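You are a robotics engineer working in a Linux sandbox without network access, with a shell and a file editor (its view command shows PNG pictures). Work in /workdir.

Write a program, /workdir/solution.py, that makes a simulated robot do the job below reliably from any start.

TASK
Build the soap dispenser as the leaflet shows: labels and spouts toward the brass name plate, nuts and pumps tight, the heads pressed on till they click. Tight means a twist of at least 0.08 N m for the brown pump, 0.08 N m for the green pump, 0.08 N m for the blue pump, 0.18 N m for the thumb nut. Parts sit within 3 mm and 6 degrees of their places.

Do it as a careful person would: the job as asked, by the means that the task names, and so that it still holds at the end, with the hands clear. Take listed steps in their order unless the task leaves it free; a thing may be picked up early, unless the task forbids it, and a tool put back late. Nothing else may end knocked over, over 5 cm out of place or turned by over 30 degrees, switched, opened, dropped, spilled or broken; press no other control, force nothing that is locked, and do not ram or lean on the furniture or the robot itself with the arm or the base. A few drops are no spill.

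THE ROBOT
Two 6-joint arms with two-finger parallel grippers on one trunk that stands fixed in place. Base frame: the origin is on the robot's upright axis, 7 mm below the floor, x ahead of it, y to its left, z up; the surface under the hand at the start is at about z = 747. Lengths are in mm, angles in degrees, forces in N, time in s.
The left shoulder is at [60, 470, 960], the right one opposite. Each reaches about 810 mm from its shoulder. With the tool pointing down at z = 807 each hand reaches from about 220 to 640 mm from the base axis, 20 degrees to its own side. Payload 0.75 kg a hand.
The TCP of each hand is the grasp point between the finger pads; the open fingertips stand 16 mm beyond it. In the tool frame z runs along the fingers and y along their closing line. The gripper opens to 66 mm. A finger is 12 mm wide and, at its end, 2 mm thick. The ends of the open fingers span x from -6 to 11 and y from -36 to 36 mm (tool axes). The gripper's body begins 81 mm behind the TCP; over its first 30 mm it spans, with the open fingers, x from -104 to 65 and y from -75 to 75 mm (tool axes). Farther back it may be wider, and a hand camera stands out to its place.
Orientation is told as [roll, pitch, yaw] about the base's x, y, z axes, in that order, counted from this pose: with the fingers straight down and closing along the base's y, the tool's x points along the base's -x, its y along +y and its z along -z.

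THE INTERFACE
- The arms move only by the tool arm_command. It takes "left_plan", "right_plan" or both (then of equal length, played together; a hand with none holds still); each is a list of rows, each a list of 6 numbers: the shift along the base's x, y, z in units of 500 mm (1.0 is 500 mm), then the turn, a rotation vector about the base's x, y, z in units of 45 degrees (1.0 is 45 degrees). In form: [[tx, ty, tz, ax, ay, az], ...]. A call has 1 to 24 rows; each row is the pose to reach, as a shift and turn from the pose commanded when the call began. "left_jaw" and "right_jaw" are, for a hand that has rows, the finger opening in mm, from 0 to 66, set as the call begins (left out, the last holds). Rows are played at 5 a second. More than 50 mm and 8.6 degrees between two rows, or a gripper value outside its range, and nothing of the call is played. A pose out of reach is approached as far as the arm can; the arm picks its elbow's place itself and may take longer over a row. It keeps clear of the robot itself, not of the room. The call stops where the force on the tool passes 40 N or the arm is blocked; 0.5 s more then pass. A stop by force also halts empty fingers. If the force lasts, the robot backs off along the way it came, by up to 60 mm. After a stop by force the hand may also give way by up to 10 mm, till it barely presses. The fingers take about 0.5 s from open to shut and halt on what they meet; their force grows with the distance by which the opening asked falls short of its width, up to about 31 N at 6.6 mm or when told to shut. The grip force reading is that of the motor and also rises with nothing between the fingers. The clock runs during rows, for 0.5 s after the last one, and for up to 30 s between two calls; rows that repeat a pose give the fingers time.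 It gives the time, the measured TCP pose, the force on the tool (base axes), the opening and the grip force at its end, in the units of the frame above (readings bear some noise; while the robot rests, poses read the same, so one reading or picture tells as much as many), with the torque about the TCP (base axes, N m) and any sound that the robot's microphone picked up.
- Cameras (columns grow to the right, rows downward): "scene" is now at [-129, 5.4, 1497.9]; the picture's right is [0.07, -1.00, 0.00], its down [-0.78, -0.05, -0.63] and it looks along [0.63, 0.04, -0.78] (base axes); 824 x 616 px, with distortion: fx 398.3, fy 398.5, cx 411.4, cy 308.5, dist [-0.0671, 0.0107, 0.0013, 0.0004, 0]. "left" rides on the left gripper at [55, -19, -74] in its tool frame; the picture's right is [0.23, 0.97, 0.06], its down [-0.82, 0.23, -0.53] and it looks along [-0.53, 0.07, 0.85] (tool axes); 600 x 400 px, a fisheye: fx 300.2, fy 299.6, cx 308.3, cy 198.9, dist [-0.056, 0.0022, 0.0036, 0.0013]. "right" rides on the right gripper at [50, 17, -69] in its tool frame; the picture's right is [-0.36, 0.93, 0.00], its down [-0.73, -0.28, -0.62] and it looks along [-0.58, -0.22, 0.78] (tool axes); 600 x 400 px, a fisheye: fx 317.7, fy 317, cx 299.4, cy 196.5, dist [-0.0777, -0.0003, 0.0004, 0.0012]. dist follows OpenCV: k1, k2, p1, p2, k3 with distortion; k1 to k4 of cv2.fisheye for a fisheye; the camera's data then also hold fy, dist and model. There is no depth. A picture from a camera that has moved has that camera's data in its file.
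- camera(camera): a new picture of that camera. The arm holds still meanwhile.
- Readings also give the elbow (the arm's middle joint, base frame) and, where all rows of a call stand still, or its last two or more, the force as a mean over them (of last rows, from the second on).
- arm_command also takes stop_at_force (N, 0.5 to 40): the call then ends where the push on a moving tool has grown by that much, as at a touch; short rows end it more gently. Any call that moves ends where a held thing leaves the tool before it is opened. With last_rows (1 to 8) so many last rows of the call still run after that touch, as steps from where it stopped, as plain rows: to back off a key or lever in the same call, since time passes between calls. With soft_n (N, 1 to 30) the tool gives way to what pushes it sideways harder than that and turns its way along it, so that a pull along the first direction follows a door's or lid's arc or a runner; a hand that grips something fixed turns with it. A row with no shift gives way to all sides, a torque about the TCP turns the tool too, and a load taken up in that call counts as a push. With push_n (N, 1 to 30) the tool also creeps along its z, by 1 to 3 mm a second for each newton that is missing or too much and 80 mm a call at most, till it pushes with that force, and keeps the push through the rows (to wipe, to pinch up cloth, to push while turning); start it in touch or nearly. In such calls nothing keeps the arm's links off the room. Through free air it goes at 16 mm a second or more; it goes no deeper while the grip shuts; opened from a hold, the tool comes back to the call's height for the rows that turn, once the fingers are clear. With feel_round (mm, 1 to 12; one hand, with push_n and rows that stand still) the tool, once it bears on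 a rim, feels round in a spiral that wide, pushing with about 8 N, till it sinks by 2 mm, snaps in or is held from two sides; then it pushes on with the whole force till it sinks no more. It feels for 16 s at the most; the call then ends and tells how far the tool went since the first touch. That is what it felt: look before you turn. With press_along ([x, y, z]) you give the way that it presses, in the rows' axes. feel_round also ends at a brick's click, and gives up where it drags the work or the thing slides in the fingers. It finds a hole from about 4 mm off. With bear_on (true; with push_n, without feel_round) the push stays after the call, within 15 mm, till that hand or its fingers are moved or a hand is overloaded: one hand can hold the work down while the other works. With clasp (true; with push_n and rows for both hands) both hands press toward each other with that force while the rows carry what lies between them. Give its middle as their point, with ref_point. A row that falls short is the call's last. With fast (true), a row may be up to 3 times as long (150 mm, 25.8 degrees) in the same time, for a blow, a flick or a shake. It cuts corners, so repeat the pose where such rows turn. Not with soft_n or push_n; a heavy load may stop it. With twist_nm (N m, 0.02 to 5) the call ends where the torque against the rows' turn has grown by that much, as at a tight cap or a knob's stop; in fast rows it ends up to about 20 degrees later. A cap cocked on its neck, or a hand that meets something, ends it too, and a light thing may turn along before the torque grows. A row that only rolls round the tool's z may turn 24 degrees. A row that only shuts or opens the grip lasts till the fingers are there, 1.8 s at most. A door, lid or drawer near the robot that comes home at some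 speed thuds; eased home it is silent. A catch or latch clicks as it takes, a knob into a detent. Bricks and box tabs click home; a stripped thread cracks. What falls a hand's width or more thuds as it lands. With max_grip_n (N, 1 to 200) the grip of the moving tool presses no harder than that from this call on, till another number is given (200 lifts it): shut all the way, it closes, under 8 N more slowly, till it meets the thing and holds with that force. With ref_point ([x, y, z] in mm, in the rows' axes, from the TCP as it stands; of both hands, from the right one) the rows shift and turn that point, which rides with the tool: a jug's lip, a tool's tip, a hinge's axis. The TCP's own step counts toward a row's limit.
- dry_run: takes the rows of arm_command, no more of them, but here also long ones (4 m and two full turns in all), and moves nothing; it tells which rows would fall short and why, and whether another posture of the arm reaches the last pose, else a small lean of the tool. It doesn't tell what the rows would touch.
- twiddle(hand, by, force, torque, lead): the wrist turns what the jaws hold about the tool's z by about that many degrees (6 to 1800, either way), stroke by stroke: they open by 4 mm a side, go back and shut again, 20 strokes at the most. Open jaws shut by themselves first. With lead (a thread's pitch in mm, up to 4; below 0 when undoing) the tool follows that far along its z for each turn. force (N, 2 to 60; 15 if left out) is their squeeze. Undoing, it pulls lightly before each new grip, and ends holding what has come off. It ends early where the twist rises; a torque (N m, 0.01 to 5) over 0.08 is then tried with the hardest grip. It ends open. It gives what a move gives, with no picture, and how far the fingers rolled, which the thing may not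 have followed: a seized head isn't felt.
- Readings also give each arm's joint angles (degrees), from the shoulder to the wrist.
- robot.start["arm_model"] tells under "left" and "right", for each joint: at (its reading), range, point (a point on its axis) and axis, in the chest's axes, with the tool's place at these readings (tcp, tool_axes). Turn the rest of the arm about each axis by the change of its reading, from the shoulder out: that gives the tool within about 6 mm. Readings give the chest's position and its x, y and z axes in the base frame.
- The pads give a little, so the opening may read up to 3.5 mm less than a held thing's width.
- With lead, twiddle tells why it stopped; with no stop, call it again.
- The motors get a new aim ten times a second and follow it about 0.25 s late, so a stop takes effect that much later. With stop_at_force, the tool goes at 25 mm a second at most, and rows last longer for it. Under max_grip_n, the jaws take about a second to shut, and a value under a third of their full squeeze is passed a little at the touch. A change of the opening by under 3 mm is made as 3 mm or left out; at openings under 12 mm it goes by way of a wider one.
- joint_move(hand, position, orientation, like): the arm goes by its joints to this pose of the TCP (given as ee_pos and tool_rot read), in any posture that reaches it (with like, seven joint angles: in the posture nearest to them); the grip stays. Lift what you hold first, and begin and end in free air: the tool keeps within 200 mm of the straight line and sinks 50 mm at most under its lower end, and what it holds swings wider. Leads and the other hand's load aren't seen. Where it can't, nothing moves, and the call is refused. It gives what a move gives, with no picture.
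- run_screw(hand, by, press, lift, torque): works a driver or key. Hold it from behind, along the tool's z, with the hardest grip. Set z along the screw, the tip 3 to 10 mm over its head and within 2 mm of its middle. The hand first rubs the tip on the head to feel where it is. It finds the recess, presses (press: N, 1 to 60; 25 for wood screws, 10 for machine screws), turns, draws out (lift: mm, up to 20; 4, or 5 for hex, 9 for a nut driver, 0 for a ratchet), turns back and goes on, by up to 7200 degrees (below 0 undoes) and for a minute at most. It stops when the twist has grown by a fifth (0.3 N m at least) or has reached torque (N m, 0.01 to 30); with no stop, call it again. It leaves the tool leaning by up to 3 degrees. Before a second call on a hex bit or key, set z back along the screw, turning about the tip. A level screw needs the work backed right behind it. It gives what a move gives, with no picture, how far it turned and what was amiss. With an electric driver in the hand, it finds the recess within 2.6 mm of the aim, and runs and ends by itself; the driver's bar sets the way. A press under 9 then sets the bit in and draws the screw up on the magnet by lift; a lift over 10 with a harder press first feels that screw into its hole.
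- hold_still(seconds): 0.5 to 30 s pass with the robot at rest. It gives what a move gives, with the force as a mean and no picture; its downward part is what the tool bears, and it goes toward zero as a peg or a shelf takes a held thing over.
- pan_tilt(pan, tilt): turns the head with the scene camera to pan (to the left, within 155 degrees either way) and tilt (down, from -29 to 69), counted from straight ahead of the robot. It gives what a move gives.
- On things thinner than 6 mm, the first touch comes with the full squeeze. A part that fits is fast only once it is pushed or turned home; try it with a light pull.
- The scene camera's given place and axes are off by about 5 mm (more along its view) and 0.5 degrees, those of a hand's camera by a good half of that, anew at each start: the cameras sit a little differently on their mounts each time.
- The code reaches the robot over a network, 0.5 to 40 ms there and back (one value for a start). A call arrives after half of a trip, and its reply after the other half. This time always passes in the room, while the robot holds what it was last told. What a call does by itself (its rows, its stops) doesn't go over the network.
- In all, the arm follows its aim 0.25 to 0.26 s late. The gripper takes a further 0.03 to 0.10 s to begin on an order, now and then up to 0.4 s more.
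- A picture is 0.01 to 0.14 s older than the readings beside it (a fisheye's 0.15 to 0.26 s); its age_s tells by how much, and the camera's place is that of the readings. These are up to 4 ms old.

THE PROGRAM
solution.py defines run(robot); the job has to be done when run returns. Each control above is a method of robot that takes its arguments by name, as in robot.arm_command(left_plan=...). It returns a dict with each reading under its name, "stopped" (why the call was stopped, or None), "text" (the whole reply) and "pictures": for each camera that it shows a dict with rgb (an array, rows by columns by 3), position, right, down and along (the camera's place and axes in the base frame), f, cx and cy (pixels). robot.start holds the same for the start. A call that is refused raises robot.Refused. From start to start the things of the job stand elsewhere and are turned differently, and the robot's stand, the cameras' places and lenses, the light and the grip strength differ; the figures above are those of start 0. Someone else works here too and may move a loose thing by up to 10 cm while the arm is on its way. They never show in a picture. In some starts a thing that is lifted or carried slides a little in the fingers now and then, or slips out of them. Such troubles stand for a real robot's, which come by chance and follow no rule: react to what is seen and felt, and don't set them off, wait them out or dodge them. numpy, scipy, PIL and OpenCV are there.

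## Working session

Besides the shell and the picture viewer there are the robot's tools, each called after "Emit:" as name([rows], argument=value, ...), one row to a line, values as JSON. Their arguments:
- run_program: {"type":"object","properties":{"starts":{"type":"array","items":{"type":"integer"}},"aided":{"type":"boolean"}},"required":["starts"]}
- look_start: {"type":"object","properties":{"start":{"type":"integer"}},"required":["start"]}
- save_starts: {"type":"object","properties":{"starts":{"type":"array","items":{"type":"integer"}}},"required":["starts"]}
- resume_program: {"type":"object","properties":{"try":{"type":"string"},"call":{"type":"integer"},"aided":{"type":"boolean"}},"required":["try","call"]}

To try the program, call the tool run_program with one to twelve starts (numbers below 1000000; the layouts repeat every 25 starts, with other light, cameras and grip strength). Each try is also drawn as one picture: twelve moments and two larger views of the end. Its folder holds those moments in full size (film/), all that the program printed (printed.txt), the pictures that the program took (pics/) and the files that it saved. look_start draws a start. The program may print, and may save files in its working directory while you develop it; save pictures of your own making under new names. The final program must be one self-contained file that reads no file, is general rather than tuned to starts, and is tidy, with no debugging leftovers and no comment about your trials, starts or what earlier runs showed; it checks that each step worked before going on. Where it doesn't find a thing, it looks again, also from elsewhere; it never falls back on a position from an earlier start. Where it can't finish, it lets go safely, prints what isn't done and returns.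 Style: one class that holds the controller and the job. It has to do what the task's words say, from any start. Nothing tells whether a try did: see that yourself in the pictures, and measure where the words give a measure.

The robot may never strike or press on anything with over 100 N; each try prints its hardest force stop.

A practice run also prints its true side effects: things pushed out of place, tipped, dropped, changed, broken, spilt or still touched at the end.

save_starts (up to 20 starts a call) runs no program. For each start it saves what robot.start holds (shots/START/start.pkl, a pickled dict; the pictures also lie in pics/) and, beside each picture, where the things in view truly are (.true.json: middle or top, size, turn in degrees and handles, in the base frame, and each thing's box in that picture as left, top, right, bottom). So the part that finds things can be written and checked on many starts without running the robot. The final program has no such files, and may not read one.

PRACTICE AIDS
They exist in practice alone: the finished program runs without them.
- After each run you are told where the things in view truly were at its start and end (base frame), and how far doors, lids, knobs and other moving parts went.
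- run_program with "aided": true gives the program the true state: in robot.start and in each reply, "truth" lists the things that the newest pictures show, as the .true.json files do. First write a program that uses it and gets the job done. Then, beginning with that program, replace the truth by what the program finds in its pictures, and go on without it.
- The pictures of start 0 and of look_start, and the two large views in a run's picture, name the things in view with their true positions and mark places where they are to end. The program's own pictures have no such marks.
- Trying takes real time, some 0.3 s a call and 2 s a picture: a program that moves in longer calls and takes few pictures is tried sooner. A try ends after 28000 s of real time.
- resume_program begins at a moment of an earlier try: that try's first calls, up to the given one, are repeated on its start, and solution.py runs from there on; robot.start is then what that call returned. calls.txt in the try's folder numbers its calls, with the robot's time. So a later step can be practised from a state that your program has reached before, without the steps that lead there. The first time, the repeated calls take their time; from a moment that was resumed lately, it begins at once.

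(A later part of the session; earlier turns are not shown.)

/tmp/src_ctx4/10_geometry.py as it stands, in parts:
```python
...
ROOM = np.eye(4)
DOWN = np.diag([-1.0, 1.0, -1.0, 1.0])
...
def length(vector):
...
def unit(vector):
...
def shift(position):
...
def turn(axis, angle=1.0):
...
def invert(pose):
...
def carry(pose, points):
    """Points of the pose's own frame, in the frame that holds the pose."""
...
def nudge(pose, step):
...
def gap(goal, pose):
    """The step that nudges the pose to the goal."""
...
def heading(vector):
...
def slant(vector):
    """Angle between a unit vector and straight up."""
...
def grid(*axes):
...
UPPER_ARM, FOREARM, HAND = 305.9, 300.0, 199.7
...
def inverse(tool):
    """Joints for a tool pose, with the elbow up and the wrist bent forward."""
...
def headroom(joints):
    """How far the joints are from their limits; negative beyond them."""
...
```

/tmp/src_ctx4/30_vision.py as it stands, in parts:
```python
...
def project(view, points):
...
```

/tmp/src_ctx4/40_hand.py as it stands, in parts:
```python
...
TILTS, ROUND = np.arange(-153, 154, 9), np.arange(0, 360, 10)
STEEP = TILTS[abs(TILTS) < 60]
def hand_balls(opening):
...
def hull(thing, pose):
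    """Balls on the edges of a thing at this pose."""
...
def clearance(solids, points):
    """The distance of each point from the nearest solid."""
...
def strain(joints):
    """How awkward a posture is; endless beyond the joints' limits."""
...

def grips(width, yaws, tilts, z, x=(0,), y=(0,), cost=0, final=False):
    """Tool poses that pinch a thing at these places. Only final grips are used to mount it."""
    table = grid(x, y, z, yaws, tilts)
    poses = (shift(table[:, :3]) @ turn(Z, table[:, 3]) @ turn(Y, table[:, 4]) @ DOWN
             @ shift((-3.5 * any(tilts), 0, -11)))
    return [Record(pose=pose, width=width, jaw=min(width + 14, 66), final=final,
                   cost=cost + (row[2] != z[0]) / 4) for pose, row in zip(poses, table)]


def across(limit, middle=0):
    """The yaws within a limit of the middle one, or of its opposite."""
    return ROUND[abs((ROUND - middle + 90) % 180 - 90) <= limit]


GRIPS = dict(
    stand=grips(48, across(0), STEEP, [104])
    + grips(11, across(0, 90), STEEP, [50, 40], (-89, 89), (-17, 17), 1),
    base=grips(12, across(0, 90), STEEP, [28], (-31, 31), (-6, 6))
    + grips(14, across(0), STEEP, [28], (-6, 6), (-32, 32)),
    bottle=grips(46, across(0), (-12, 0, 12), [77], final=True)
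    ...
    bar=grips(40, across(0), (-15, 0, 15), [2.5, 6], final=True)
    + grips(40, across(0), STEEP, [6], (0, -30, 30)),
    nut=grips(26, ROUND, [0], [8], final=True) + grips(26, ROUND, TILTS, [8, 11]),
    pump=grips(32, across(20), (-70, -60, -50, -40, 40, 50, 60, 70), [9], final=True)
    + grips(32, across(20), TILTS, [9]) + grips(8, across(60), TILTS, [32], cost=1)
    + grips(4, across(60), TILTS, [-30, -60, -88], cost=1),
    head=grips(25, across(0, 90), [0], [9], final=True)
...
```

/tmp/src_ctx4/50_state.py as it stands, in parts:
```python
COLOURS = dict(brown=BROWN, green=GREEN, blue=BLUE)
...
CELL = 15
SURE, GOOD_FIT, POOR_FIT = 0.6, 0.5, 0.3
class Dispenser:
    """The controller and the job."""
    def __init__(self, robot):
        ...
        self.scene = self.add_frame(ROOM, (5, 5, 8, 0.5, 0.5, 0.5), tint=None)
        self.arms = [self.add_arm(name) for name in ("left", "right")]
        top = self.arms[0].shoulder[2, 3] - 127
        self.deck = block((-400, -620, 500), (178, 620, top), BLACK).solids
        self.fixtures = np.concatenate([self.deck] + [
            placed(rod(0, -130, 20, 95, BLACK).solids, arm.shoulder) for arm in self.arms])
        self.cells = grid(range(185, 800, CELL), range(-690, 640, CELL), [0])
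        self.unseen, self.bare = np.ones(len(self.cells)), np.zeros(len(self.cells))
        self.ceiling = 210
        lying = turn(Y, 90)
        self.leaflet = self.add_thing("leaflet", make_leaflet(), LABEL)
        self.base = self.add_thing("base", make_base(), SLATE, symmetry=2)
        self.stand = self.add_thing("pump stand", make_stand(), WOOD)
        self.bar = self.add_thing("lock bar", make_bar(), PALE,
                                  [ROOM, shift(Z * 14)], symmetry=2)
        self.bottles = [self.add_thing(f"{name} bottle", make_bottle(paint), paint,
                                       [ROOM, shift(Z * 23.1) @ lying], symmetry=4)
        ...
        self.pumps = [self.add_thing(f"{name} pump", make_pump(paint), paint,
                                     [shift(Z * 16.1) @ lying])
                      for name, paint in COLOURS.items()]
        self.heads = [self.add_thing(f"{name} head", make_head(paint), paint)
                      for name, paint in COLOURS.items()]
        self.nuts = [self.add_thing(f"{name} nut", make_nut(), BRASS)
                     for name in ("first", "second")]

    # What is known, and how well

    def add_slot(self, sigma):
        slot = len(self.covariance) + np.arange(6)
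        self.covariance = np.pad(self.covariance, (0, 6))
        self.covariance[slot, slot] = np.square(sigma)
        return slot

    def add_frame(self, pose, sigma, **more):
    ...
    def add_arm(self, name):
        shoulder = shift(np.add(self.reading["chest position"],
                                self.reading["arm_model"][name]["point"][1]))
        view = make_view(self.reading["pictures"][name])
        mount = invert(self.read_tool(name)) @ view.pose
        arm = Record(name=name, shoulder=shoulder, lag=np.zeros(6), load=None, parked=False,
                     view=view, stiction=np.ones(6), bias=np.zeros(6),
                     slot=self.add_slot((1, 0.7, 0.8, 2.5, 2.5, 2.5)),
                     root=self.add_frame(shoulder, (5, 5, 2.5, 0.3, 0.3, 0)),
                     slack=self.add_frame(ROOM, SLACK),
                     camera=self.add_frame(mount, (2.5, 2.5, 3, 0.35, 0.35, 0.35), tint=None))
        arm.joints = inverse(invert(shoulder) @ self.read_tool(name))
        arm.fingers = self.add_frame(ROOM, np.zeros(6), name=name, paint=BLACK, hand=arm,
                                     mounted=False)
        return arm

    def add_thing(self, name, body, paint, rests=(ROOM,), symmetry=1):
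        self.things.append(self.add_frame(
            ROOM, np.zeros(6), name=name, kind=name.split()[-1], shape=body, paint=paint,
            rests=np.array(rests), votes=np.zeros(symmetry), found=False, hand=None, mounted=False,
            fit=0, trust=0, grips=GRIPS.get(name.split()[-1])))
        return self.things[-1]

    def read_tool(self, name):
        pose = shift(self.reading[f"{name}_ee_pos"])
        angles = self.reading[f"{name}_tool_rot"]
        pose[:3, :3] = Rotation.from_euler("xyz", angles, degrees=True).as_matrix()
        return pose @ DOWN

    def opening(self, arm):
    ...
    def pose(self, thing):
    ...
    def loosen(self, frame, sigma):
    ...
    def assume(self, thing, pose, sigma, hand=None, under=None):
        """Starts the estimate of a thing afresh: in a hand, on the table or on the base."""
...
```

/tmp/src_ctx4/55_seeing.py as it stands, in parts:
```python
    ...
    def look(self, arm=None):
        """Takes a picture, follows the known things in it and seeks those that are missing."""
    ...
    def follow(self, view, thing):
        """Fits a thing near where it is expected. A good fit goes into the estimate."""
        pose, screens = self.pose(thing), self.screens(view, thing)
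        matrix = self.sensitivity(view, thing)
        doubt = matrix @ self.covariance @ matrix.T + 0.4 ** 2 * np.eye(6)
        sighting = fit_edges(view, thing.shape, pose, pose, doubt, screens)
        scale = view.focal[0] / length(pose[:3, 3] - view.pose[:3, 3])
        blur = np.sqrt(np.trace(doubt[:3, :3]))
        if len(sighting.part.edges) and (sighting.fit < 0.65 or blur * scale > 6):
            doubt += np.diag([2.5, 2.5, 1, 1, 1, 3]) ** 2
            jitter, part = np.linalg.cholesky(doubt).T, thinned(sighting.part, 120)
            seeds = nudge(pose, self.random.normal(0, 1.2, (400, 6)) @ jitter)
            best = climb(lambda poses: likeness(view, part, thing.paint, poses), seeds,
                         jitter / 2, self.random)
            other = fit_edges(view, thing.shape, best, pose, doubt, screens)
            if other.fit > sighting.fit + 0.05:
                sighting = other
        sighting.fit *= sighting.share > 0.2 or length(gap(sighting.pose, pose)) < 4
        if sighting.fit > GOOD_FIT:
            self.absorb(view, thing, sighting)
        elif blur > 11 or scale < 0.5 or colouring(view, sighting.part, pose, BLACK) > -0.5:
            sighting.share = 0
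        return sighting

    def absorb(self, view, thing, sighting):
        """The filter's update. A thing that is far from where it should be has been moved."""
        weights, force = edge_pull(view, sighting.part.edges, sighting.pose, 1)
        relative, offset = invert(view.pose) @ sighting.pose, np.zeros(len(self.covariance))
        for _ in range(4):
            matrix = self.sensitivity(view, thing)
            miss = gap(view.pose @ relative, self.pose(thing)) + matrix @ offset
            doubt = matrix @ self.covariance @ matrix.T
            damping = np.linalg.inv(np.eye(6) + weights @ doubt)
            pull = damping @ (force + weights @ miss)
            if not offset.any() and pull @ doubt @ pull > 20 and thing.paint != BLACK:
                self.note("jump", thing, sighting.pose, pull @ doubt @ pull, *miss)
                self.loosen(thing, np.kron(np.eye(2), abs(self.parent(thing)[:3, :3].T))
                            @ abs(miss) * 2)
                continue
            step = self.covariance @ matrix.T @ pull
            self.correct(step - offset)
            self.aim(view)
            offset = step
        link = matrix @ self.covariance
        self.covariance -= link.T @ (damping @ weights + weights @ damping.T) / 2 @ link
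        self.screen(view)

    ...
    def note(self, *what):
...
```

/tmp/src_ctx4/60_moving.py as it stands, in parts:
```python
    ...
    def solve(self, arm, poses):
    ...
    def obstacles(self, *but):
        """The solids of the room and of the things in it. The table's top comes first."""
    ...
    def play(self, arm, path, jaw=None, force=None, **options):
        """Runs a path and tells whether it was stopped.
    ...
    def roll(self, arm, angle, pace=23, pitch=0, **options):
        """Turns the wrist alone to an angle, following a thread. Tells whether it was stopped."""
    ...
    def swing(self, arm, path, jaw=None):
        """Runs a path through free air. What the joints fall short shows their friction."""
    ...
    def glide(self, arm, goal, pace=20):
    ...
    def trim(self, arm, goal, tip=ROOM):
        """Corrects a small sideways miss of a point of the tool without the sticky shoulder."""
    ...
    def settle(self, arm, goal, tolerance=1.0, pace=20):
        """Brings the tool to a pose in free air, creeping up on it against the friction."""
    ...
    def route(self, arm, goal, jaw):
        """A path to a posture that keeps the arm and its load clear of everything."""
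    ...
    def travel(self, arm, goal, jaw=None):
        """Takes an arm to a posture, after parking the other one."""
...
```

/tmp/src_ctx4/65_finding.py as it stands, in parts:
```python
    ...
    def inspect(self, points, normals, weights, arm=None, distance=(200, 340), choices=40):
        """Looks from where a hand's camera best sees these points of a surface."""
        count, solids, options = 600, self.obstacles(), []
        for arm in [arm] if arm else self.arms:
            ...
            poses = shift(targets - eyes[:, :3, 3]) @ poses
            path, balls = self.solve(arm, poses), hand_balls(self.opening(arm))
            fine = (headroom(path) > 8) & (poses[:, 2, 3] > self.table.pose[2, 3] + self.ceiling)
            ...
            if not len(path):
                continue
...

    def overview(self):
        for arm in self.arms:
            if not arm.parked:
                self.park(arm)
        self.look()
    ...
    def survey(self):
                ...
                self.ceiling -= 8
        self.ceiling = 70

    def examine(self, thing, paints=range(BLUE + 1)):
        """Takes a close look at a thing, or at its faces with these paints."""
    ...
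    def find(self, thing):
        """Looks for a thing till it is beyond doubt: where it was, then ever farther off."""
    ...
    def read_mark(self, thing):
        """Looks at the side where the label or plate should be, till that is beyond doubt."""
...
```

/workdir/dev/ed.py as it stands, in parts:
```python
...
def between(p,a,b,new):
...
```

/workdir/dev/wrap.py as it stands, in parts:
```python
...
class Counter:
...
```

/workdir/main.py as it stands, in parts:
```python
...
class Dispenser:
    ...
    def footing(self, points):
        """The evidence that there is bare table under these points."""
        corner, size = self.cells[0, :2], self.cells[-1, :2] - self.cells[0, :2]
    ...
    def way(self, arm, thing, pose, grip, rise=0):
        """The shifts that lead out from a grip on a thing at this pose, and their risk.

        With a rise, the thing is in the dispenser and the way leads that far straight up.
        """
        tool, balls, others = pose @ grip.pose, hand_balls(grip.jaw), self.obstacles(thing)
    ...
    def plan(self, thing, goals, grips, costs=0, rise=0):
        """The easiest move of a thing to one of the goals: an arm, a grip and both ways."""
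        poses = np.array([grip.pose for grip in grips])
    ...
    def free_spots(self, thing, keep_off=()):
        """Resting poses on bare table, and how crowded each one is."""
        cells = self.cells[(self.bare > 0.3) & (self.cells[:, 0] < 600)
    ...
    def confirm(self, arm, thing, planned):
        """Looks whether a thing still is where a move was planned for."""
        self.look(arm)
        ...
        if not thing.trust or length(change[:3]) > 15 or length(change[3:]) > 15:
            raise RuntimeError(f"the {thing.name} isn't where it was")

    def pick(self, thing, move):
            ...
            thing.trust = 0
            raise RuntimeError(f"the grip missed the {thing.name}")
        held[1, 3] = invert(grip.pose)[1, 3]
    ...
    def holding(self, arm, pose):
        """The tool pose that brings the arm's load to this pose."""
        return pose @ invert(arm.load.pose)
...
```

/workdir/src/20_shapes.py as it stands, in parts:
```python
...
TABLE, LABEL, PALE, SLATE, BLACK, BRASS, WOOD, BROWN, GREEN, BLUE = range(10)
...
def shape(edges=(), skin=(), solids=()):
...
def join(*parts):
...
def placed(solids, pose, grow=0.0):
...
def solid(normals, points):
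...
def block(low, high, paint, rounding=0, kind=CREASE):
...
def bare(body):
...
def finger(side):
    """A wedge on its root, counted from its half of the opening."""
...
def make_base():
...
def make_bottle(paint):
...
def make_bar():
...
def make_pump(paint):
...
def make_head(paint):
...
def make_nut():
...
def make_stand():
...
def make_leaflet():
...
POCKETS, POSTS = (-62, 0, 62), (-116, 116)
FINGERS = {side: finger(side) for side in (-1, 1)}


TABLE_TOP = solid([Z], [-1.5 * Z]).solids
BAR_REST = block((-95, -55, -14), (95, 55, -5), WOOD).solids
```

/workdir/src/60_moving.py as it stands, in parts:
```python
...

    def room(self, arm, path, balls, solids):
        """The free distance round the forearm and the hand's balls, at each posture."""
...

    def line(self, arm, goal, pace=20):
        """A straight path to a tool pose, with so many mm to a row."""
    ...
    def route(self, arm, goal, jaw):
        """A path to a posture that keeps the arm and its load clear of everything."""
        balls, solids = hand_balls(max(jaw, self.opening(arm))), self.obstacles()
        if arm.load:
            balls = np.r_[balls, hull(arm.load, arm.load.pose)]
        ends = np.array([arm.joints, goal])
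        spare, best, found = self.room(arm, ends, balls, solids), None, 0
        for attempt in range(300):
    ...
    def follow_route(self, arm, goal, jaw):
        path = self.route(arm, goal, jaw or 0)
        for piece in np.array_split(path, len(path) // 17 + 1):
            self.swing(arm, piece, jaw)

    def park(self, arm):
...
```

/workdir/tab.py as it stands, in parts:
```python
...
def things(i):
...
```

```bash
cd /workdir && ./e <<'E'
sub('src/20_shapes.py','''FINGERS = {side: finger(side) for side in (-1, 1)}


TABLE_TOP = solid([Z], [-1.5 * Z]).solids
BAR_REST = block((-95, -55, -14), (95, 55, -5), WOOD).solids''','''FINGERS = {side: finger(side) for side in (-1, 1)}
TABLE_TOP = solid([Z], [-1.5 * Z]).solids
BAR_REST = block((-100, -62, -14), (100, 62, -5), WOOD).solids
FINISHED = block((-135, -39, 0), (135, 39, 160), SLATE).solids''')
p='src/40_hand.py'
between(p,'def grips(','def across','''def grips(width, yaws, tilts, z, x=(0,), y=(0,), cost=0, leans=(0,), final=False):
    """Tool poses that pinch a thing at these places. Only final grips are used to mount it."""
    table = grid(x, y, z, yaws, leans, tilts)
    poses = (shift(table[:, :3]) @ turn(Z, table[:, 3]) @ turn(X, table[:, 4])
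             @ turn(Y, table[:, 5]) @ DOWN @ shift((-3.5 * any(tilts), 0, -11)))
    return [Record(pose=pose, width=width, jaw=min(width + 14, 66), final=final,
                   cost=cost + (row[2] != z[0]) / 4) for pose, row in zip(poses, table)]


''')
sub(p,'''    + grips(40, across(0), STEEP, [6], (0, -30, 30)),''','''    + grips(40, across(0), (-15, 0, 15), [4], cost=3, leans=(-12, -6, 6, 12), final=True)
    + grips(40, across(0), STEEP, [6], (0, -30, 30)),''')
sub(p,'''    + grips(32, across(20), TILTS, [9]) + grips(8, across(60), TILTS, [32], cost=1)
    + grips(4, across(60), TILTS, [-30, -60, -88], cost=1),''','''    + grips(32, across(20), TILTS, [9]),''')
open(p,'a').write('''

def fitting(gates, rise, yaws, rest, slip, pitch=0, torque=0):
    """How a part goes in.

    It comes down from its rise and is let go at its rest, both counted from its seat. On the
    way it passes gates, each given by the height at which it meets a rim, the sideways
    tolerance there, and the level of the part's point that has to be on the axis. The slip is
    how far the part may have strayed from its grip.
    """
    return Record(gates=[Record(entry=entry, tolerance=tolerance, tip=shift(Z * tip))
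                         for entry, tolerance, tip in gates],
                  rise=rise, spins=turn(Z, yaws), rest=rest, slip=slip, pitch=pitch, torque=torque)


FITTINGS = dict(
    bottle=fitting([(23.5, 0.8, 0)], 135, [0], 0, 12),
    bar=fitting([(26.5, 0.8, 0), (14.5, 0.7, 0)], 50, [0, 180], 0, 12),
    nut=fitting([(8.5, 0.7, 0)], 50, ROUND[::3], 6.8, 3.5, pitch=1, torque=0.18),
    pump=fitting([(112, 2.5, -98), (28, 1.2, -14), (14, 1, 0)], 135, ROUND, 6, 10,
                 pitch=3, torque=0.08),
    head=fitting([(10.5, 0.6, 0)], 55, [0], 0, 5))
''')
p='src/50_state.py'
between(p,'        self.ceiling = 210','    # What is known','''        self.ceiling, self.reserved, self.clicks = 210, [], 0
        self.site = self.home = None
        lying = turn(Y, 90)
        self.leaflet = self.add_thing("leaflet", make_leaflet(), LABEL)
        self.base = self.add_thing("base", make_base(), SLATE, symmetry=2)
        self.stand = self.add_thing("pump stand", make_stand(), WOOD)
        self.bar = self.add_thing("lock bar", make_bar(), PALE, [(0, 0, 107.5)],
                                  [ROOM, shift(Z * 14)], symmetry=2)
        sets = list(zip(COLOURS, COLOURS.values(), POCKETS))
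        self.bottles = [self.add_thing(f"{name} bottle", make_bottle(paint), paint, [(x, 0, 12)],
                                       [ROOM, shift(Z * 23.1) @ lying], symmetry=4)
                        for name, paint, x in sets]
        self.pumps = [self.add_thing(f"{name} pump", make_pump(paint), paint, [(x, 0, 120)],
                                     [shift(Z * 16.1) @ lying]) for name, paint, x in sets]
        self.heads = [self.add_thing(f"{name} head", make_head(paint), paint, [(x, 0, 146)])
                      for name, paint, x in sets]
        self.nuts = [self.add_thing(f"{name} nut", make_nut(), BRASS, grid(POSTS, [0], [113.5]))
                     for name in ("first", "second")]
        self.parts = self.bottles + [self.bar] + self.nuts + self.pumps + self.heads
        for bottle, pump, head in zip(self.bottles, self.pumps, self.heads):
            pump.support, head.support = bottle, pump

''')
sub(p,'''view=view, stiction=np.ones(6), bias=np.zeros(6),''','''haven=None, view=view, stiction=np.ones(6), bias=np.zeros(6),''')
between(p,'    def add_thing(','    def read_tool','''    def add_thing(self, name, body, paint, places=(), rests=(ROOM,), symmetry=1):
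        kind = name.split()[-1]
        self.things.append(self.add_frame(
            ROOM, np.zeros(6), name=name, kind=kind, shape=body, paint=paint, places=places,
            rests=np.array(rests), votes=np.zeros(symmetry), grips=GRIPS.get(kind),
            fitting=FITTINGS.get(kind), support=None, found=False, hand=None, mounted=False,
            fast=False, done=False, fit=0, trust=0))
        return self.things[-1]

''')
sub(p,'''        for arm in self.arms:
            joints = inverse(invert(arm.shoulder) @ self.read_tool(arm.name))
            kept''','''        self.clicks += any(word in str(self.reading.get("heard")) for word in ("snap", "click"))
        for arm in self.arms:
            joints = inverse(invert(arm.shoulder) @ self.read_tool(arm.name))
            kept''')
p='src/55_seeing.py'
sub(p,'''        if sighting.fit > GOOD_FIT:
            self.absorb(view, thing, sighting)
        elif blur''','''        if sighting.fit > GOOD_FIT:
            if not (view.arm and thing is view.arm.load) or self.changed(view, sighting):
                self.absorb(view, thing, sighting)
        elif blur''')
sub(p,'''    def absorb(self''','''    def changed(self, view, sighting):
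        """Whether a hand's load shows in a new place. The same sight twice tells nothing more."""
        arm, points = view.arm, sighting.part.edges[:, :3]
        if arm.sighted is not None:
            now, before = project(view, carry(np.array([sighting.pose, view.pose @ arm.sighted]),
                                              points))
            if length(now - before).mean() < 1.5:
                return False
            self.note("slid", arm.load, length(now - before).mean())
            self.loosen(arm.load, (2, 0.3, 2, 1, 4, 2))
        arm.sighted = invert(view.pose) @ sighting.pose
        return True

    def absorb(self''')
p='src/60_moving.py'
sub(p,'''    def room(self, arm''','''    def balls(self, arm, jaw=0):
        """The balls of a hand and its load."""
        load = hull(arm.load, arm.load.pose) if arm.load else np.zeros((0, 4))
        return np.r_[hand_balls(max(jaw, self.opening(arm))), load]

    def room(self, arm''')
sub(p,'''        balls, solids = hand_balls(max(jaw, self.opening(arm))), self.obstacles()
        if arm.load:
            balls = np.r_[balls, hull(arm.load, arm.load.pose)]
        ends = np.array([arm.joints, goal])
''','''        balls, solids, ends = self.balls(arm, jaw), self.obstacles(), np.array([arm.joints, goal])
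''')
sub(p,'''        path = self.route(arm, goal, jaw or 0)
        for piece in np.array_split(path, len(path) // 17 + 1):
            self.swing(arm, piece, jaw)
''','''        path, arm.haven = self.route(arm, goal, jaw or 0), None
        for piece in np.array_split(path, len(path) // 17 + 1):
            self.swing(arm, piece, jaw)
        arm.haven = self.tool(arm)[:3, 3]

    def retreat(self, arm):
        """Takes a hand straight back to where its last travel ended."""
        tool = self.tool(arm)
        if arm.haven is not None and length(arm.haven - tool[:3, 3]) > 10:
            self.glide(arm, shift(arm.haven - tool[:3, 3]) @ tool, 12)
''')
sub(p,'''    def line(self''','''    def push(self, arm, joints, force):
        self.play(arm, [joints] * 3, force=-Z * force)

    def line(self''')
sub('src/65_finding.py','self.solve(arm, poses), hand_balls(self.opening(arm))','self.solve(arm, poses), self.balls(arm)')
sub('src/65_finding.py','''        self.ceiling = 70
''','''        for thing in self.things[1:]:
            self.find(thing)
        self.ceiling, self.home = 70, self.stand.pose
        self.fixtures = np.r_[self.fixtures, placed(BAR_REST, self.bar.pose)]
''')
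E
cat > src/70_handling.py <<'E'

    # Planning moves

    def footing(self, points):
        """The evidence that there is bare table under these points."""
        corner, size = self.cells[0, :2], self.cells[-1, :2] - self.cells[0, :2]
        row, column = np.moveaxis(np.clip(points[..., :2] - corner, 0, size) / CELL + 0.5, -1, 0)
        return self.bare.reshape(-1, int(size[1] / CELL) + 1)[row.astype(int), column.astype(int)]

    def effort(self, arm, tools):
        tilt = slant(-tools[..., :3, 2])
        return strain(self.solve(arm, tools)) + np.where(tilt > 76, np.inf, (tilt / 50) ** 2)

    def taking(self, arm, thing, grips, others):
        """The cost of each grip on a thing; endless where the hand doesn't fit in."""
        tools = self.pose(thing) @ np.array([grip.pose for grip in grips])
        costs = self.effort(arm, tools) + [grip.cost for grip in grips]
        jaws = np.array([grip.jaw for grip in grips]) * np.isfinite(costs)
        solids = np.r_[others, placed(thing.shape.solids, self.pose(thing))]
        for jaw in set(jaws) - {0}:
            room = self.room(arm, self.solve(arm, tools[jaws == jaw]), hand_balls(jaw), solids)
            costs[jaws == jaw] += np.where(room < 0, np.inf, np.exp(-abs(room)))
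        return costs

    def access(self, thing, others):
        """The cost of the easiest grip on a thing among these solids."""
        return min(self.taking(arm, thing, thing.grips, others).min() for arm in self.arms)

    def way(self, arm, thing, pose, grip, others, rise):
        """The shifts that lead out from a grip on a thing at this pose, and their risk.

        With a rise, the thing is in the dispenser and the way leads that far straight up.
        """
        tool, balls = pose @ grip.pose, hand_balls(grip.jaw)
        solids = np.r_[others, placed(thing.shape.solids, pose)]
        if self.room(arm, self.solve(arm, tool[None]), balls, solids)[0] < 0:
            return None
        flat = [unit(axis * (1, 1, 0)) for axis in (-tool[:3, 2], pose[:3, 2], -pose[:3, 2])]
        steps, ways = np.array([0, 0.12, 0.3, 0.5, 0.75, 1]), []
        for rank, out in enumerate([rise * Z] if rise else [70 * Z, -80 * tool[:3, 2]]
                                   + [size * axis for size in (70, 150) for axis in flat]):
            shifts = np.outer(steps, out) + np.outer(steps > 0, 12 * Z) * (rank > 1)
            path = self.solve(arm, shift(shifts) @ tool)
            if headroom(path).min() < 0:
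                continue
            room = self.room(arm, path, balls, solids[1:])
            if not rise:
                load = self.room(arm, path, hull(thing, invert(grip.pose)), others[1:])
                room = np.minimum(room, load + 6 * (steps < 0.2))
            if room.min() > 0 and room[-1] > 4:
                ways.append(Record(shifts=shifts, risk=rank / 5 + 3 * np.exp(-room / 3).max()))
                if room.min() > 4:
                    break
        return min(ways, key=lambda way: way.risk, default=None)

    def plan(self, thing, goals, grips, costs=0, rise=0, keep_off=()):
        """The easiest move of a thing to one of the goals: an arm, a grip and both ways."""
        if thing.hand:
            grips = [Record(**{**vars(thing.hand.grip), "pose": invert(thing.pose)})]
        poses, others = np.array([grip.pose for grip in grips]), self.obstacles(thing)
        crowded, moves, ways_in = np.concatenate([others, *keep_off]), [], {}
        for arm in [thing.hand] if thing.hand else self.arms:
            taking = self.random.uniform(0, 0.2, len(grips)) + 0.2 * arm.parked
            if not thing.hand:
                taking += self.taking(arm, thing, grips, others)
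            usable = np.argsort(taking)[:np.isfinite(taking).sum()]
            usable = np.r_[usable[:40], self.random.permutation(usable[40:])[:40]]
            totals = (taking[usable] + self.effort(arm, goals[:, None] @ poses[usable])
                      + np.reshape(costs, (-1, 1)))
            trials = 0
            for goal, column in zip(*np.unravel_index(np.argsort(totals, None), totals.shape)):
                total, grip, key = totals[goal, column], grips[usable[column]], (arm.name, column)
                if trials > 200 or total + 0.3 >= min([move.cost for move in moves] + [np.inf]):
                    break
                if key not in ways_in:
                    ways_in[key] = Record(risk=0) if thing.hand else self.way(
                        arm, thing, self.pose(thing), grip, others,
                        thing.mounted and thing.fitting.rise)
                if ways_in[key]:
                    way_out = self.way(arm, thing, goals[goal], grip, crowded, rise)
                    trials += 20 if way_out else 1
                    if way_out:
                        moves.append(Record(
                            arm=arm, grip=grip, goal=goals[goal], way_in=ways_in[key],
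                            way_out=way_out, cost=total + ways_in[key].risk + way_out.risk))
        return min(moves, key=lambda move: move.cost, default=None)

    def seats(self, thing):
        """The poses on the base where a part may go and no other one is."""
        taken = [other.seat[:3, 3] for other in self.parts if other.mounted and other is not thing]
        return np.concatenate([shift(place) @ thing.fitting.spins for place in thing.places
                               if all(length(spot - place) > 5 for spot in taken)])

    def free_spots(self, thing, keep_off):
        """Resting poses on bare table, and how crowded each one is."""
        cells = self.cells[(self.bare > 0.3) & (self.cells[:, 0] < 620)
                           & (abs(self.cells[:, 1]) < 580)]
        spots = (self.table.pose @ shift(self.random.choice(cells, 2500))
                 @ turn(Z, self.random.uniform(0, 360, 2500)) @ thing.rests[0])
        points = carry(spots, hull(thing, ROOM)[:, :3])
        fine = (self.footing(points).min(-1) > -0.3) & (points[..., 0].min(-1) > 225)
        solids = np.concatenate([self.obstacles(thing)[1:], *keep_off])
        room = clearance(solids, points[fine] * (1, 1, 0) + carry(self.table.pose, 6 * Z)).min(-1)
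        room = np.minimum(room, clearance(solids, points[fine]).min(-1))
        return spots[fine][room > 20], 3 * np.exp(-room[room > 20] / 30)

    def plan_relay(self, thing, waiting):
        """A move to a free spot, away from the waiting things and handy for mounting."""
        keep_off = self.reserved + [placed(other.shape.solids, other.pose, 40) for other in waiting]
        spots, costs = self.free_spots(thing, keep_off + [placed(STAND_PLACE, self.home)])
        if thing.fitting and len(spots):
            poses = np.array([grip.pose for grip in thing.grips if grip.final])
            goals = self.site @ self.seats(thing)
            onward = np.min([self.effort(arm, spots[:, None] @ poses)
                             + self.effort(arm, goals[:, None] @ poses).min(0)
                             for arm in self.arms], (0, 2))
            costs += np.minimum(onward, 15 + length(spots[:, :2, 3] - (280, 0)) / 20)
        costs += length(spots[:, :3, 3] - self.pose(thing)[:3, 3]) / 500
        costs += self.random.uniform(0, 0.5, len(costs))
        return self.plan(thing, spots, thing.grips, costs, keep_off=keep_off)

    # Picking up and putting down

    def confirm(self, arm, thing, planned):
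        """Looks whether a thing still is where a move was planned for."""
        self.look(arm)
        change = gap(self.pose(thing), planned)
        if not thing.trust or length(change[:3]) > 15 or length(change[3:]) > 15:
            raise RuntimeError(f"the {thing.name} isn't where it was")

    def shut(self, arm, thing):
        self.jaw(arm, 0)
        if abs(self.opening(arm) + 1 - arm.grip.width) > 4:
            raise RuntimeError(f"the grip missed the {thing.name}")

    def grasp(self, thing, move):
        """Closes a hand on a thing, and tells the thing's pose in it."""
        arm, grip, shifts, planned = move.arm, move.grip, move.way_in.shifts, self.pose(thing)
        self.note("move", thing, arm, move.cost, move.goal[:3, 3], grip.width,
                  slant(-(planned @ grip.pose)[:3, 2]), shifts[-1])
        arm.grip = grip
        self.travel(arm, self.solve(arm, shift(shifts[-1]) @ planned @ grip.pose), grip.jaw)
        self.confirm(arm, thing, planned)
        self.settle(arm, shift(shifts[2]) @ self.pose(thing) @ grip.pose, 2)
        self.confirm(arm, thing, planned)
        self.settle(arm, self.pose(thing) @ grip.pose, 1.0, 8)
        held = invert(self.tool(arm)) @ self.pose(thing)
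        self.shut(arm, thing)
        self.note("gripped", thing, self.opening(arm), gap(held, invert(grip.pose)))
        return shift(-Y * carry(held @ grip.pose, 11 * Z)) @ held

    def pick(self, thing, move):
        arm, held = move.arm, self.grasp(thing, move)
        self.assume(thing, held, (0.8, 0.3, 0.8, 0.7, 1, 0.7), hand=arm)
        arm.load, arm.sighted, start = thing, None, self.tool(arm)
        for offset in move.way_in.shifts[[1, -1]]:
            self.glide(arm, shift(offset) @ start, 12)
        self.look(arm)

    def holding(self, arm, pose):
        """The tool pose that brings the arm's load to this pose."""
        return pose @ invert(arm.load.pose)

    def release(self, arm, pose, sigma, under):
        thing, arm.load = arm.load, None
        self.assume(thing, pose, sigma, under=under)
        self.let_go(arm)

    def let_go(self, arm):
        self.jaw(arm, arm.grip.jaw)
        self.retreat(arm)
        self.look(arm)

    def relay(self, thing, move):
        """Carries a thing to another place on the table."""
        arm, shifts = move.arm, move.way_out.shifts
        if not thing.hand:
            self.pick(thing, move)
        self.travel(arm, self.solve(arm, self.holding(arm, shift(shifts[-1]) @ move.goal)))
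        self.look(arm)
        self.settle(arm, self.holding(arm, shift(shifts[1]) @ move.goal), 2)
        self.play(arm, self.line(arm, self.holding(arm, shift(-Z) @ move.goal), 3))
        self.release(arm, move.goal, (3, 3, 0.3, 0.2, 0.2, 5), self.table)

    def set_aside(self, thing, *waiting):
        """Moves a thing to a free spot. A neighbour that keeps the hand off it goes first."""
        for attempt in range(4):
            if not thing.hand:
                self.find(thing)
            move = self.plan_relay(thing, waiting)
            if move:
                return self.relay(thing, move)
            if attempt and not thing.hand and len(waiting) < 2:
                self.set_aside(self.blocker(thing, waiting), thing, *waiting)
        raise RuntimeError(f"the {thing.name} can't be moved")

    def loose_parts(self):
        return [part for part in self.parts if not (part.mounted or part.hand or part is self.bar)]

    def distance(self, thing, solids):
        return clearance(solids, hull(thing, self.pose(thing))[:, :3]).min()

    def blocker(self, thing, waiting):
        """The neighbour whose going would help most to get at a thing."""
        def trouble(other):
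            distance = self.distance(thing, placed(other.shape.solids, other.pose))
            cost = self.access(thing, self.obstacles(thing, other)) if distance < 200 else np.inf
            return min(cost, 20) + distance / 50 + 2 * (other is self.stand)
        return min((other for other in self.loose_parts() + [self.stand]
                    if all(other is not busy for busy in (thing, *waiting))), key=trouble)

    def restore_stand(self):
        """Puts the pump stand back if it had to give way."""
        for _ in range(3):
            if not self.displaced:
                return
            self.find(self.stand)
            move = self.plan(self.stand, self.home[None], self.stand.grips)
            if move:
                self.relay(self.stand, move)
            self.displaced = length(gap(self.stand.pose, self.home)) > 20
        raise RuntimeError("the pump stand isn't back in its place")
E
cat > src/80_job.py <<'E'

    # Bringing the base within reach. The hands have to come straight down on it.

    def overreach(self, poses):
        """How far a wrist would have to go beyond its easy reach, for the base at each pose."""
        wrists = carry(poses, grid(POCKETS + POSTS, [0], [225 + HAND]))
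        return np.min([length(wrists - arm.root.pose[:3, 3]) for arm in self.arms], 0).max(-1) - 580

    def sweep(self, site):
        """The solids that the base passes through on its way to a site."""
        steps = np.linspace(0, gap(site, self.base.pose), 6)
        return np.concatenate([placed(FINISHED, pose) for pose in nudge(self.base.pose, steps)])

    def in_way(self, thing, sweep):
        return self.distance(thing, sweep) < min(18, self.distance(thing, sweep[:1]) - 2)

    def walled_in(self, thing, solids):
        """Whether these solids and the room's own keep the hands off a thing."""
        return self.access(thing, np.r_[self.obstacles(*self.things[1:]), solids]) > 6

    def choose_site(self):
        """The nearest place to slide the base to, where it leaves room for everything else."""
        steps = grid(range(-300, 301, 10), range(-300, 301, 10), [0])
        sites = shift(steps) @ self.base.pose
        span = np.concatenate([hull(thing, thing.pose)[:, 1] for thing in self.things[1:]])
        sides = carry(sites, grid((-135, 135), (-39, 39), [0]))[..., 1]
        fine = (self.overreach(sites) < 14 * ~steps.any(-1)) & np.all(
            (sides > span.min() - 10) & (sides < span.max() + 10), -1)
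        base = placed(self.base.shape.solids, self.base.pose, 3)
        stuck = [self.bar] + [part for part in self.loose_parts() if self.walled_in(part, base)]
        fixed, options = self.obstacles(self.base, *self.loose_parts())[1:], []
        for step, site in zip(steps[fine], sites[fine]):
            track = hull(self.base, self.base.pose)[:, :3] + np.linspace(0, step, 8)[:, None]
            room, sweep = clearance(fixed, track).min(-1), self.sweep(site)
            if (room.min() > min(15, room[0] - 2) and length(step) < 100 + 100 * min(
                    [option.cost for option in options] + [9])
                    and not any(self.in_way(thing, sweep) for thing in stuck + [self.stand])):
                moves = sum(self.in_way(part, sweep) for part in self.loose_parts())
                options.append(Record(site=site, cost=length(step) / 100 + moves
                                      + 4 * np.exp(-room[-1] / 30)))
        for option in sorted(options, key=lambda option: option.cost)[:300]:
            if not any(self.walled_in(thing, placed(FINISHED, option.site, 3)) for thing in stuck):
                return option.site
        raise RuntimeError("there is no place within reach for the base")

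    def clear_site(self):
        """Moves the parts that the base would run into, or that it or the stand would wall in."""
        sweep = self.sweep(self.site)
        walls = np.r_[placed(FINISHED, self.site, 3), placed(self.stand.shape.solids, self.home, 3)]
        self.reserved = [sweep, placed(FINISHED, self.site, 15)]
        for part in self.loose_parts():
            if self.in_way(part, sweep) or self.walled_in(part, walls):
                self.set_aside(part)
        self.restore_stand()

    def slide(self):
        """Drags the base, which is too heavy to lift, a stretch toward its site."""
        base, step = self.base, gap(self.site, self.base.pose)[:3]
        goal = shift(step / np.ceil(length(step) / 80)) @ base.pose
        move = self.plan(base, goal[None], base.grips)
        if not move:
            return self.set_aside(self.blocker(base, ()), base)
        arm, held = move.arm, self.grasp(base, move)
        self.play(arm, self.line(arm, shift(8 * unit(step)) @ goal @ invert(held), 5))
        self.push(arm, arm.joints, 0)
        base.pose = nudge(base.pose, gap(self.tool(arm) @ held, base.pose) * (1, 1, 0, 0, 0, 1))
        self.loosen(base, (3, 3, 0, 0, 0, 3))
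        arm.haven = self.tool(arm)[:3, 3] + move.way_out.shifts[-1]
        self.let_go(arm)

    def place_base(self):
        for _ in range(10):
            self.read_mark(self.base)
            self.site = self.choose_site()
            self.note("site", self.base.pose[:3, 3], self.site[:3, 3], self.overreach(self.base.pose))
            self.clear_site()
            if length(gap(self.site, self.base.pose)[:3]) < 6:
                self.reserved = self.reserved[1:]
                return
            self.slide()
        raise RuntimeError("the base doesn't come within reach")

    # Mounting a part

    def target(self, thing, height=0):
        """The pose this high over a part's seat, in line with the part that carries it."""
        seat = thing.seat.copy()
        if thing.support:
            level = seat[2, 3] - thing.support.seat[2, 3]
            seat[:2, 3] = carry(thing.support.pose, Z * level)[:2]
        return self.base.pose @ shift(Z * height) @ seat

    def miss(self, thing, tip=ROOM):
        return gap(self.pose(thing) @ tip, self.target(thing) @ tip)

    def fetch(self, thing):
        """Brings a part over its seat, by way of other spots if no single grip can do that."""
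        for _ in range(5):
            self.read_mark(self.base)
            (self.read_mark if thing.kind == "bottle" else self.find)(thing)
            self.site = self.base.pose
            move = self.plan(thing, self.site @ self.seats(thing),
                             [grip for grip in thing.grips if grip.final], rise=thing.fitting.rise)
            if move:
                arm, thing.seat = move.arm, invert(self.site) @ move.goal
                self.pick(thing, move)
                over = self.holding(arm, self.target(thing, thing.fitting.rise))
                self.check_hold(arm)
                self.travel(arm, self.solve(arm, over))
                self.confirm(arm, self.base, self.site)
                return arm
            self.set_aside(thing)
        raise RuntimeError(f"no grip brings the {thing.name} to its place")

    def check_hold(self, arm):
        thing = arm.load
        stray = gap(invert(thing.pose) @ shift(11 * Z), arm.grip.pose @ shift(11 * Z))
        if length(stray * (1, 1, 0.6, 0.5, 0.5, 0.2)) > thing.fitting.slip or not thing.trust:
            self.note("stray", stray)
            raise RuntimeError(f"the {thing.name} has slid in the fingers")

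    def line_up(self, arm, gate, offset):
        """Brings the load down to a gate in shrinking steps, looking after each one."""
        def goal(height):
            return self.holding(arm, shift(offset) @ self.target(thing, gate.entry + height))
        thing = arm.load
        if self.miss(thing)[2] > gate.entry + 20:
            self.settle(arm, goal(20), 3, 10)
        for _ in range(9):
            self.look(arm)
            self.check_hold(arm)
            *sideways, height = self.miss(thing, gate.tip)[:3] - offset - Z * gate.entry
            self.note("line", np.r_[sideways, height], self.miss(thing)[3:])
            if height < 5.5 and length(sideways) < gate.tolerance:
                return
            if height < 4:
                self.trim(arm, goal(height), thing.pose @ gate.tip)
            else:
                self.glide(arm, goal(max(0.55 * height, 2.5)), 3)

    def lower(self, arm, height, offset=0 * Z):
        goal = self.holding(arm, shift(offset) @ self.target(arm.load, height))
        self.play(arm, self.line(arm, goal, 2))

    def sink(self, arm, gate, offset):
        """Lowers the load into a gate, and tells whether it went in."""
        self.lower(arm, gate.entry - 6.5, offset)
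        self.look(arm)
        self.note("sunk", self.miss(arm.load), self.reading[f"{arm.name}_force"])
        return self.miss(arm.load)[2] < gate.entry - 3

    def start_thread(self, arm, gate, offset):
        """Sets a nut on its stud and turns it. A light pull tells whether it has caught."""
        thing = arm.load
        self.lower(arm, thing.fitting.rest - 3, offset)
        self.note("set", self.miss(thing))
        self.roll(arm, STROKE, pitch=thing.fitting.pitch, twist_nm=0.2)
        before = self.tool(arm)
        self.play(arm, self.line(arm, shift(9 * Z) @ before, 3))
        caught = gap(self.tool(arm), before)[2] < 4
        self.note("pulled", gap(self.tool(arm), before), self.reading[f"{arm.name}_force"])
        if caught:
            self.push(arm, arm.joints, 0)
        else:
            self.roll(arm, -STROKE)
        return caught

    def press(self, arm, thing, joints, limit):
        """Pushes a head down ever harder, and tells whether it clicked."""
        clicks = self.clicks
        for force in range(12, limit + 1, 4):
            self.push(arm, joints, force)
            self.note("push", force, self.reading[f"{arm.name}_force"], self.tool(arm)[:3, 3])
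            if self.clicks > clicks:
                thing.fast = True
                break
        self.push(arm, arm.joints, 0)
        return thing.fast

    def start_head(self, arm, gate, offset):
        """Presses a head as hard as the grip allows, and tells whether it is on its stem."""
        thing = arm.load
        self.lower(arm, gate.entry - 4, offset)
        self.note("set", self.miss(thing))
        if self.press(arm, thing, arm.joints, 24):
            return True
        self.look(arm)
        miss = self.miss(thing)
        self.note("pressed", miss)
        return length(miss[:2]) < 1.2 and miss[2] < gate.entry

    def mount(self, thing):
        arm, fitting = self.fetch(thing), thing.fitting
        enter = dict(nut=self.start_thread, head=self.start_head).get(thing.kind, self.sink)
        if thing.kind == "nut":
            self.roll(arm, -STROKE)
            thing.seat = thing.seat @ turn(Z, self.miss(thing)[5])
        for gate in fitting.gates:
            for attempt in range(6):
                offset = self.random.normal(0, 0.8 * (attempt > 1), 3) * (1, 1, 0)
                self.line_up(arm, gate, offset)
                if enter(arm, gate, offset):
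                    break
                self.glide(arm, self.holding(arm, self.target(thing, gate.entry + 15)), 4)
            else:
                raise RuntimeError(f"the {thing.name} won't go in")
        if enter == self.sink:
            self.lower(arm, fitting.rest)
        rest = invert(self.base.pose) @ self.target(thing, fitting.rest)
        self.release(arm, rest, (1, 1, 1, 0.5, 0.5, 1.5), self.base)

    # Fastening a part

    def over(self, arm, thing, level):
        """The tool pose, at its present roll, with the pads on a part's axis at this level."""
        axis = self.target(thing) @ shift(Z * (level + 11))
        axis[:2, 3] = carry(self.pose(thing), 8 * Z)[:2]
        return axis @ turn(Z, heading((invert(axis) @ self.tool(arm))[:3, 1]) - 90) @ DOWN

    def come_over(self, thing, jaw):
        """Brings the handier arm upright over a mounted part."""
        tool = self.target(thing, 75) @ DOWN
        postures = [np.r_[self.solve(arm, tool)[:5], 0] for arm in self.arms]
        choice = np.argmin(strain(np.array(postures)) + [arm.parked / 2 for arm in self.arms])
        arm, joints = self.arms[choice], postures[choice]
        arm.grip, joints[5] = thing.grips[0], arm.joints[5]
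        self.travel(arm, joints, jaw)
        self.confirm(arm, thing, self.pose(thing))
        return arm

    def twist(self, arm):
        return -np.dot(self.reading[f"{arm.name}_wrist_torque"], self.read_tool(arm.name)[:3, 2])

    def torque_up(self, arm, torque):
        """Turns on in small steps, and tells whether the twist has passed the torque."""
        twists = []
        for _ in range(12):
            self.roll(arm, arm.joints[5] + arm.lag[5] + 1.5, 2)
            twists.append(self.twist(arm))
            if len(twists) > 1 and np.mean(twists[-2:]) > torque + 0.11:
                break
        self.note("twists", (1000 * np.array(twists)).astype(int), arm.joints[5])
        return np.mean(twists[-2:]) > torque + 0.06

    def tighten(self, thing):
        """Screws a nut or pump down stroke by stroke, till it is tight."""
        fitting, arm = thing.fitting, self.come_over(thing, thing.grips[0].jaw)
        height = np.clip(self.miss(thing)[2], 0, fitting.rest)
        self.settle(arm, self.over(arm, thing, height + 28), 2)
        for _ in range(int(1.5 * fitting.rest / fitting.pitch) + 3):
            self.roll(arm, -STROKE)
            self.confirm(arm, thing, self.pose(thing))
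            height = np.clip(self.miss(thing)[2], 0, fitting.rest)
            self.settle(arm, self.over(arm, thing, height + 8.5), 1, 4)
            self.shut(arm, thing)
            start = arm.joints[5]
            stopped = self.roll(arm, STROKE, 14, fitting.pitch, twist_nm=0.1)
            self.note("stroke", height, arm.joints[5], stopped, self.miss(thing), self.opening(arm))
            sunk = min(height, fitting.pitch * (arm.joints[5] - start) / 360)
            thing.pose = shift(-Z * sunk) @ thing.pose
            self.loosen(thing, (0.4, 0.4, 0.6 * fitting.pitch, 0.5, 0.5, 0))
            if thing.support:
                self.loosen(thing.support, (0.4, 0.4, 0, 0, 0, 2))
            thing.fast = stopped and self.torque_up(arm, fitting.torque)
            if thing.fast:
                return self.let_go(arm)
            self.jaw(arm, arm.grip.jaw)
        raise RuntimeError(f"the {thing.name} doesn't come tight")

    def press_home(self, thing):
        """Presses a stiff head on with the shut fingertips."""
        arm = self.come_over(thing, 30)
        for level in (55, 45):
            self.settle(arm, self.over(arm, thing, level) @ shift(-3.6 * X), 1, 5)
            self.look(arm)
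        self.jaw(arm, 6)
        self.play(arm, self.line(arm, self.over(arm, thing, 30) @ shift(-3.6 * X), 2))
        clicked = self.press(arm, thing, arm.joints, 40)
        self.loosen(thing, (0.5, 0.5, 8, 1, 1, 2))
        self.retreat(arm)
        self.let_go(arm)
        if not clicked:
            raise RuntimeError(f"the {thing.name} didn't click")

    def seated(self, thing):
        """Looks whether a part sits in its place."""
        for _ in range(3):
            if thing.fit <= GOOD_FIT:
                self.examine(thing)
        miss = self.miss(thing)
        self.note("seated", thing, miss, int(100 * thing.fit), int(100 * thing.trust))
        return thing.trust > 0 and length(miss[:3]) < 3.5 and length(miss[3:]) < 6

    def install(self, thing):
        if not thing.mounted:
            self.mount(thing)
        if thing.fitting.pitch:
            self.tighten(thing)
        elif thing.kind == "head" and not thing.fast:
            self.press_home(thing)
        thing.done = self.seated(thing)

    # The job

    def recover(self):
        """Gets the hands free and clear after a mishap."""
        for arm in self.arms:
            if arm.load and self.opening(arm) < 5:
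                thing, arm.load = arm.load, None
                place = self.pose(thing)[:3, 3] * (1, 1, 0)
                self.assume(thing, self.table.pose @ shift(place) @ thing.rests[0],
                            (30, 30, 0.3, 0.2, 0.2, 15), under=self.table)
                thing.trust = 0
            if not arm.load and arm.grip:
                self.push(arm, arm.joints, 0)
                self.jaw(arm, arm.grip.jaw)
            self.retreat(arm)
            if arm.load:
                self.set_aside(arm.load)

    def attempt(self, step, *arguments):
        """Does a step, starting it afresh after a mishap, and tells whether it worked."""
        for retry in range(7):
            try:
                if retry:
                    self.recover()
                step(*arguments)
                return True
            except (RuntimeError, LookupError, self.robot.Refused) as trouble:
                print(f"Trouble: {trouble}")
                self.note("trouble")
        return False

    def build(self):
        if (self.home is not None or self.attempt(self.survey)) and (
                any(part.mounted for part in self.parts) or self.attempt(self.place_base)):
            for part in self.parts:
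                if part.done:
                    continue
                self.note("begin", part)
                if not self.attempt(self.install, part):
                    break
        for step in (self.recover, self.restore_stand, self.overview):
            self.attempt(step)
        missing = [part.name for part in self.parts if not part.done]
        print("Not done: " + ", ".join(missing) if missing else "The dispenser is built.")


def run(robot):
    Dispenser(robot).build()
E
./e <<'E'
sub('src/20_shapes.py','FINISHED =','STAND_PLACE = block((-103, -45, 0), (103, 45, 110), WOOD).solids\nFINISHED =')
sub('src/50_state.py','self.site = self.home = None','self.site, self.home, self.displaced = None, None, False')
sub('src/50_state.py','haven=None, view','grip=None, haven=None, view')
sub('src/70_handling.py','''            if move:
                return self.relay(thing, move)''','''            if move:
                self.displaced |= thing is self.stand
                return self.relay(thing, move)''')
E
./build.sh; python -c "import main"; grep -l snap runs/03*/dev.txt runs/03*/printed.txt; python - <<'E'
import pickle,glob,collections
for f in sorted(glob.glob('/workdir/runs/0[23]*/log.pkl')):
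    c=collections.Counter((str(l[3].get('heard')),l[3].get('stopped')) for l in pickle.load(open(f,'rb')) if l[3].get('heard') or l[3].get('stopped'))
    if c: print(f,c)
E
```

```text
runs/030_start0/dev.txt
/workdir/runs/020_start0/log.pkl Counter({('None', 'stopped in row 9 (left hand): the torque grew by the amount asked; the commanded pose is now the measured one'): 1, ('None', 'stopped in row 13 (left hand): the force on the tool passed its limit at 40 N (the readings are from after the stop); the commanded pose is now the measured one'): 1})
/workdir/runs/021_start0/log.pkl Counter({('None', 'stopped in row 6 (left hand): the held thing left the tool; the commanded pose is now the measured one'): 1})
/workdir/runs/022_start0/log.pkl Counter({('None', 'stopped in row 3 (left hand): the held thing left the tool; the commanded pose is now the measured one'): 1})
/workdir/runs/023_start0/log.pkl Counter({('None', 'stopped in row 4 (left hand): the held thing left the tool; the commanded pose is now the measured one'): 1})
/workdir/runs/024_start0/log.pkl Counter({('None', 'stopped in row 11 (left hand): the torque grew by the amount asked; the commanded pose is now the measured one'): 1})
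/workdir/runs/028_start0/log.pkl Counter({('None', 'stopped in row 7 (left hand): the torque grew by the amount asked; the commanded pose is now the measured one'): 1})
/workdir/runs/030_start0/log.pkl Counter({('snap', None): 1})
/workdir/runs/033_start0/log.pkl Counter({('None', 'stopped in row 5 (right hand): the held thing left the tool; the commanded pose is now the measured one'): 1})
```

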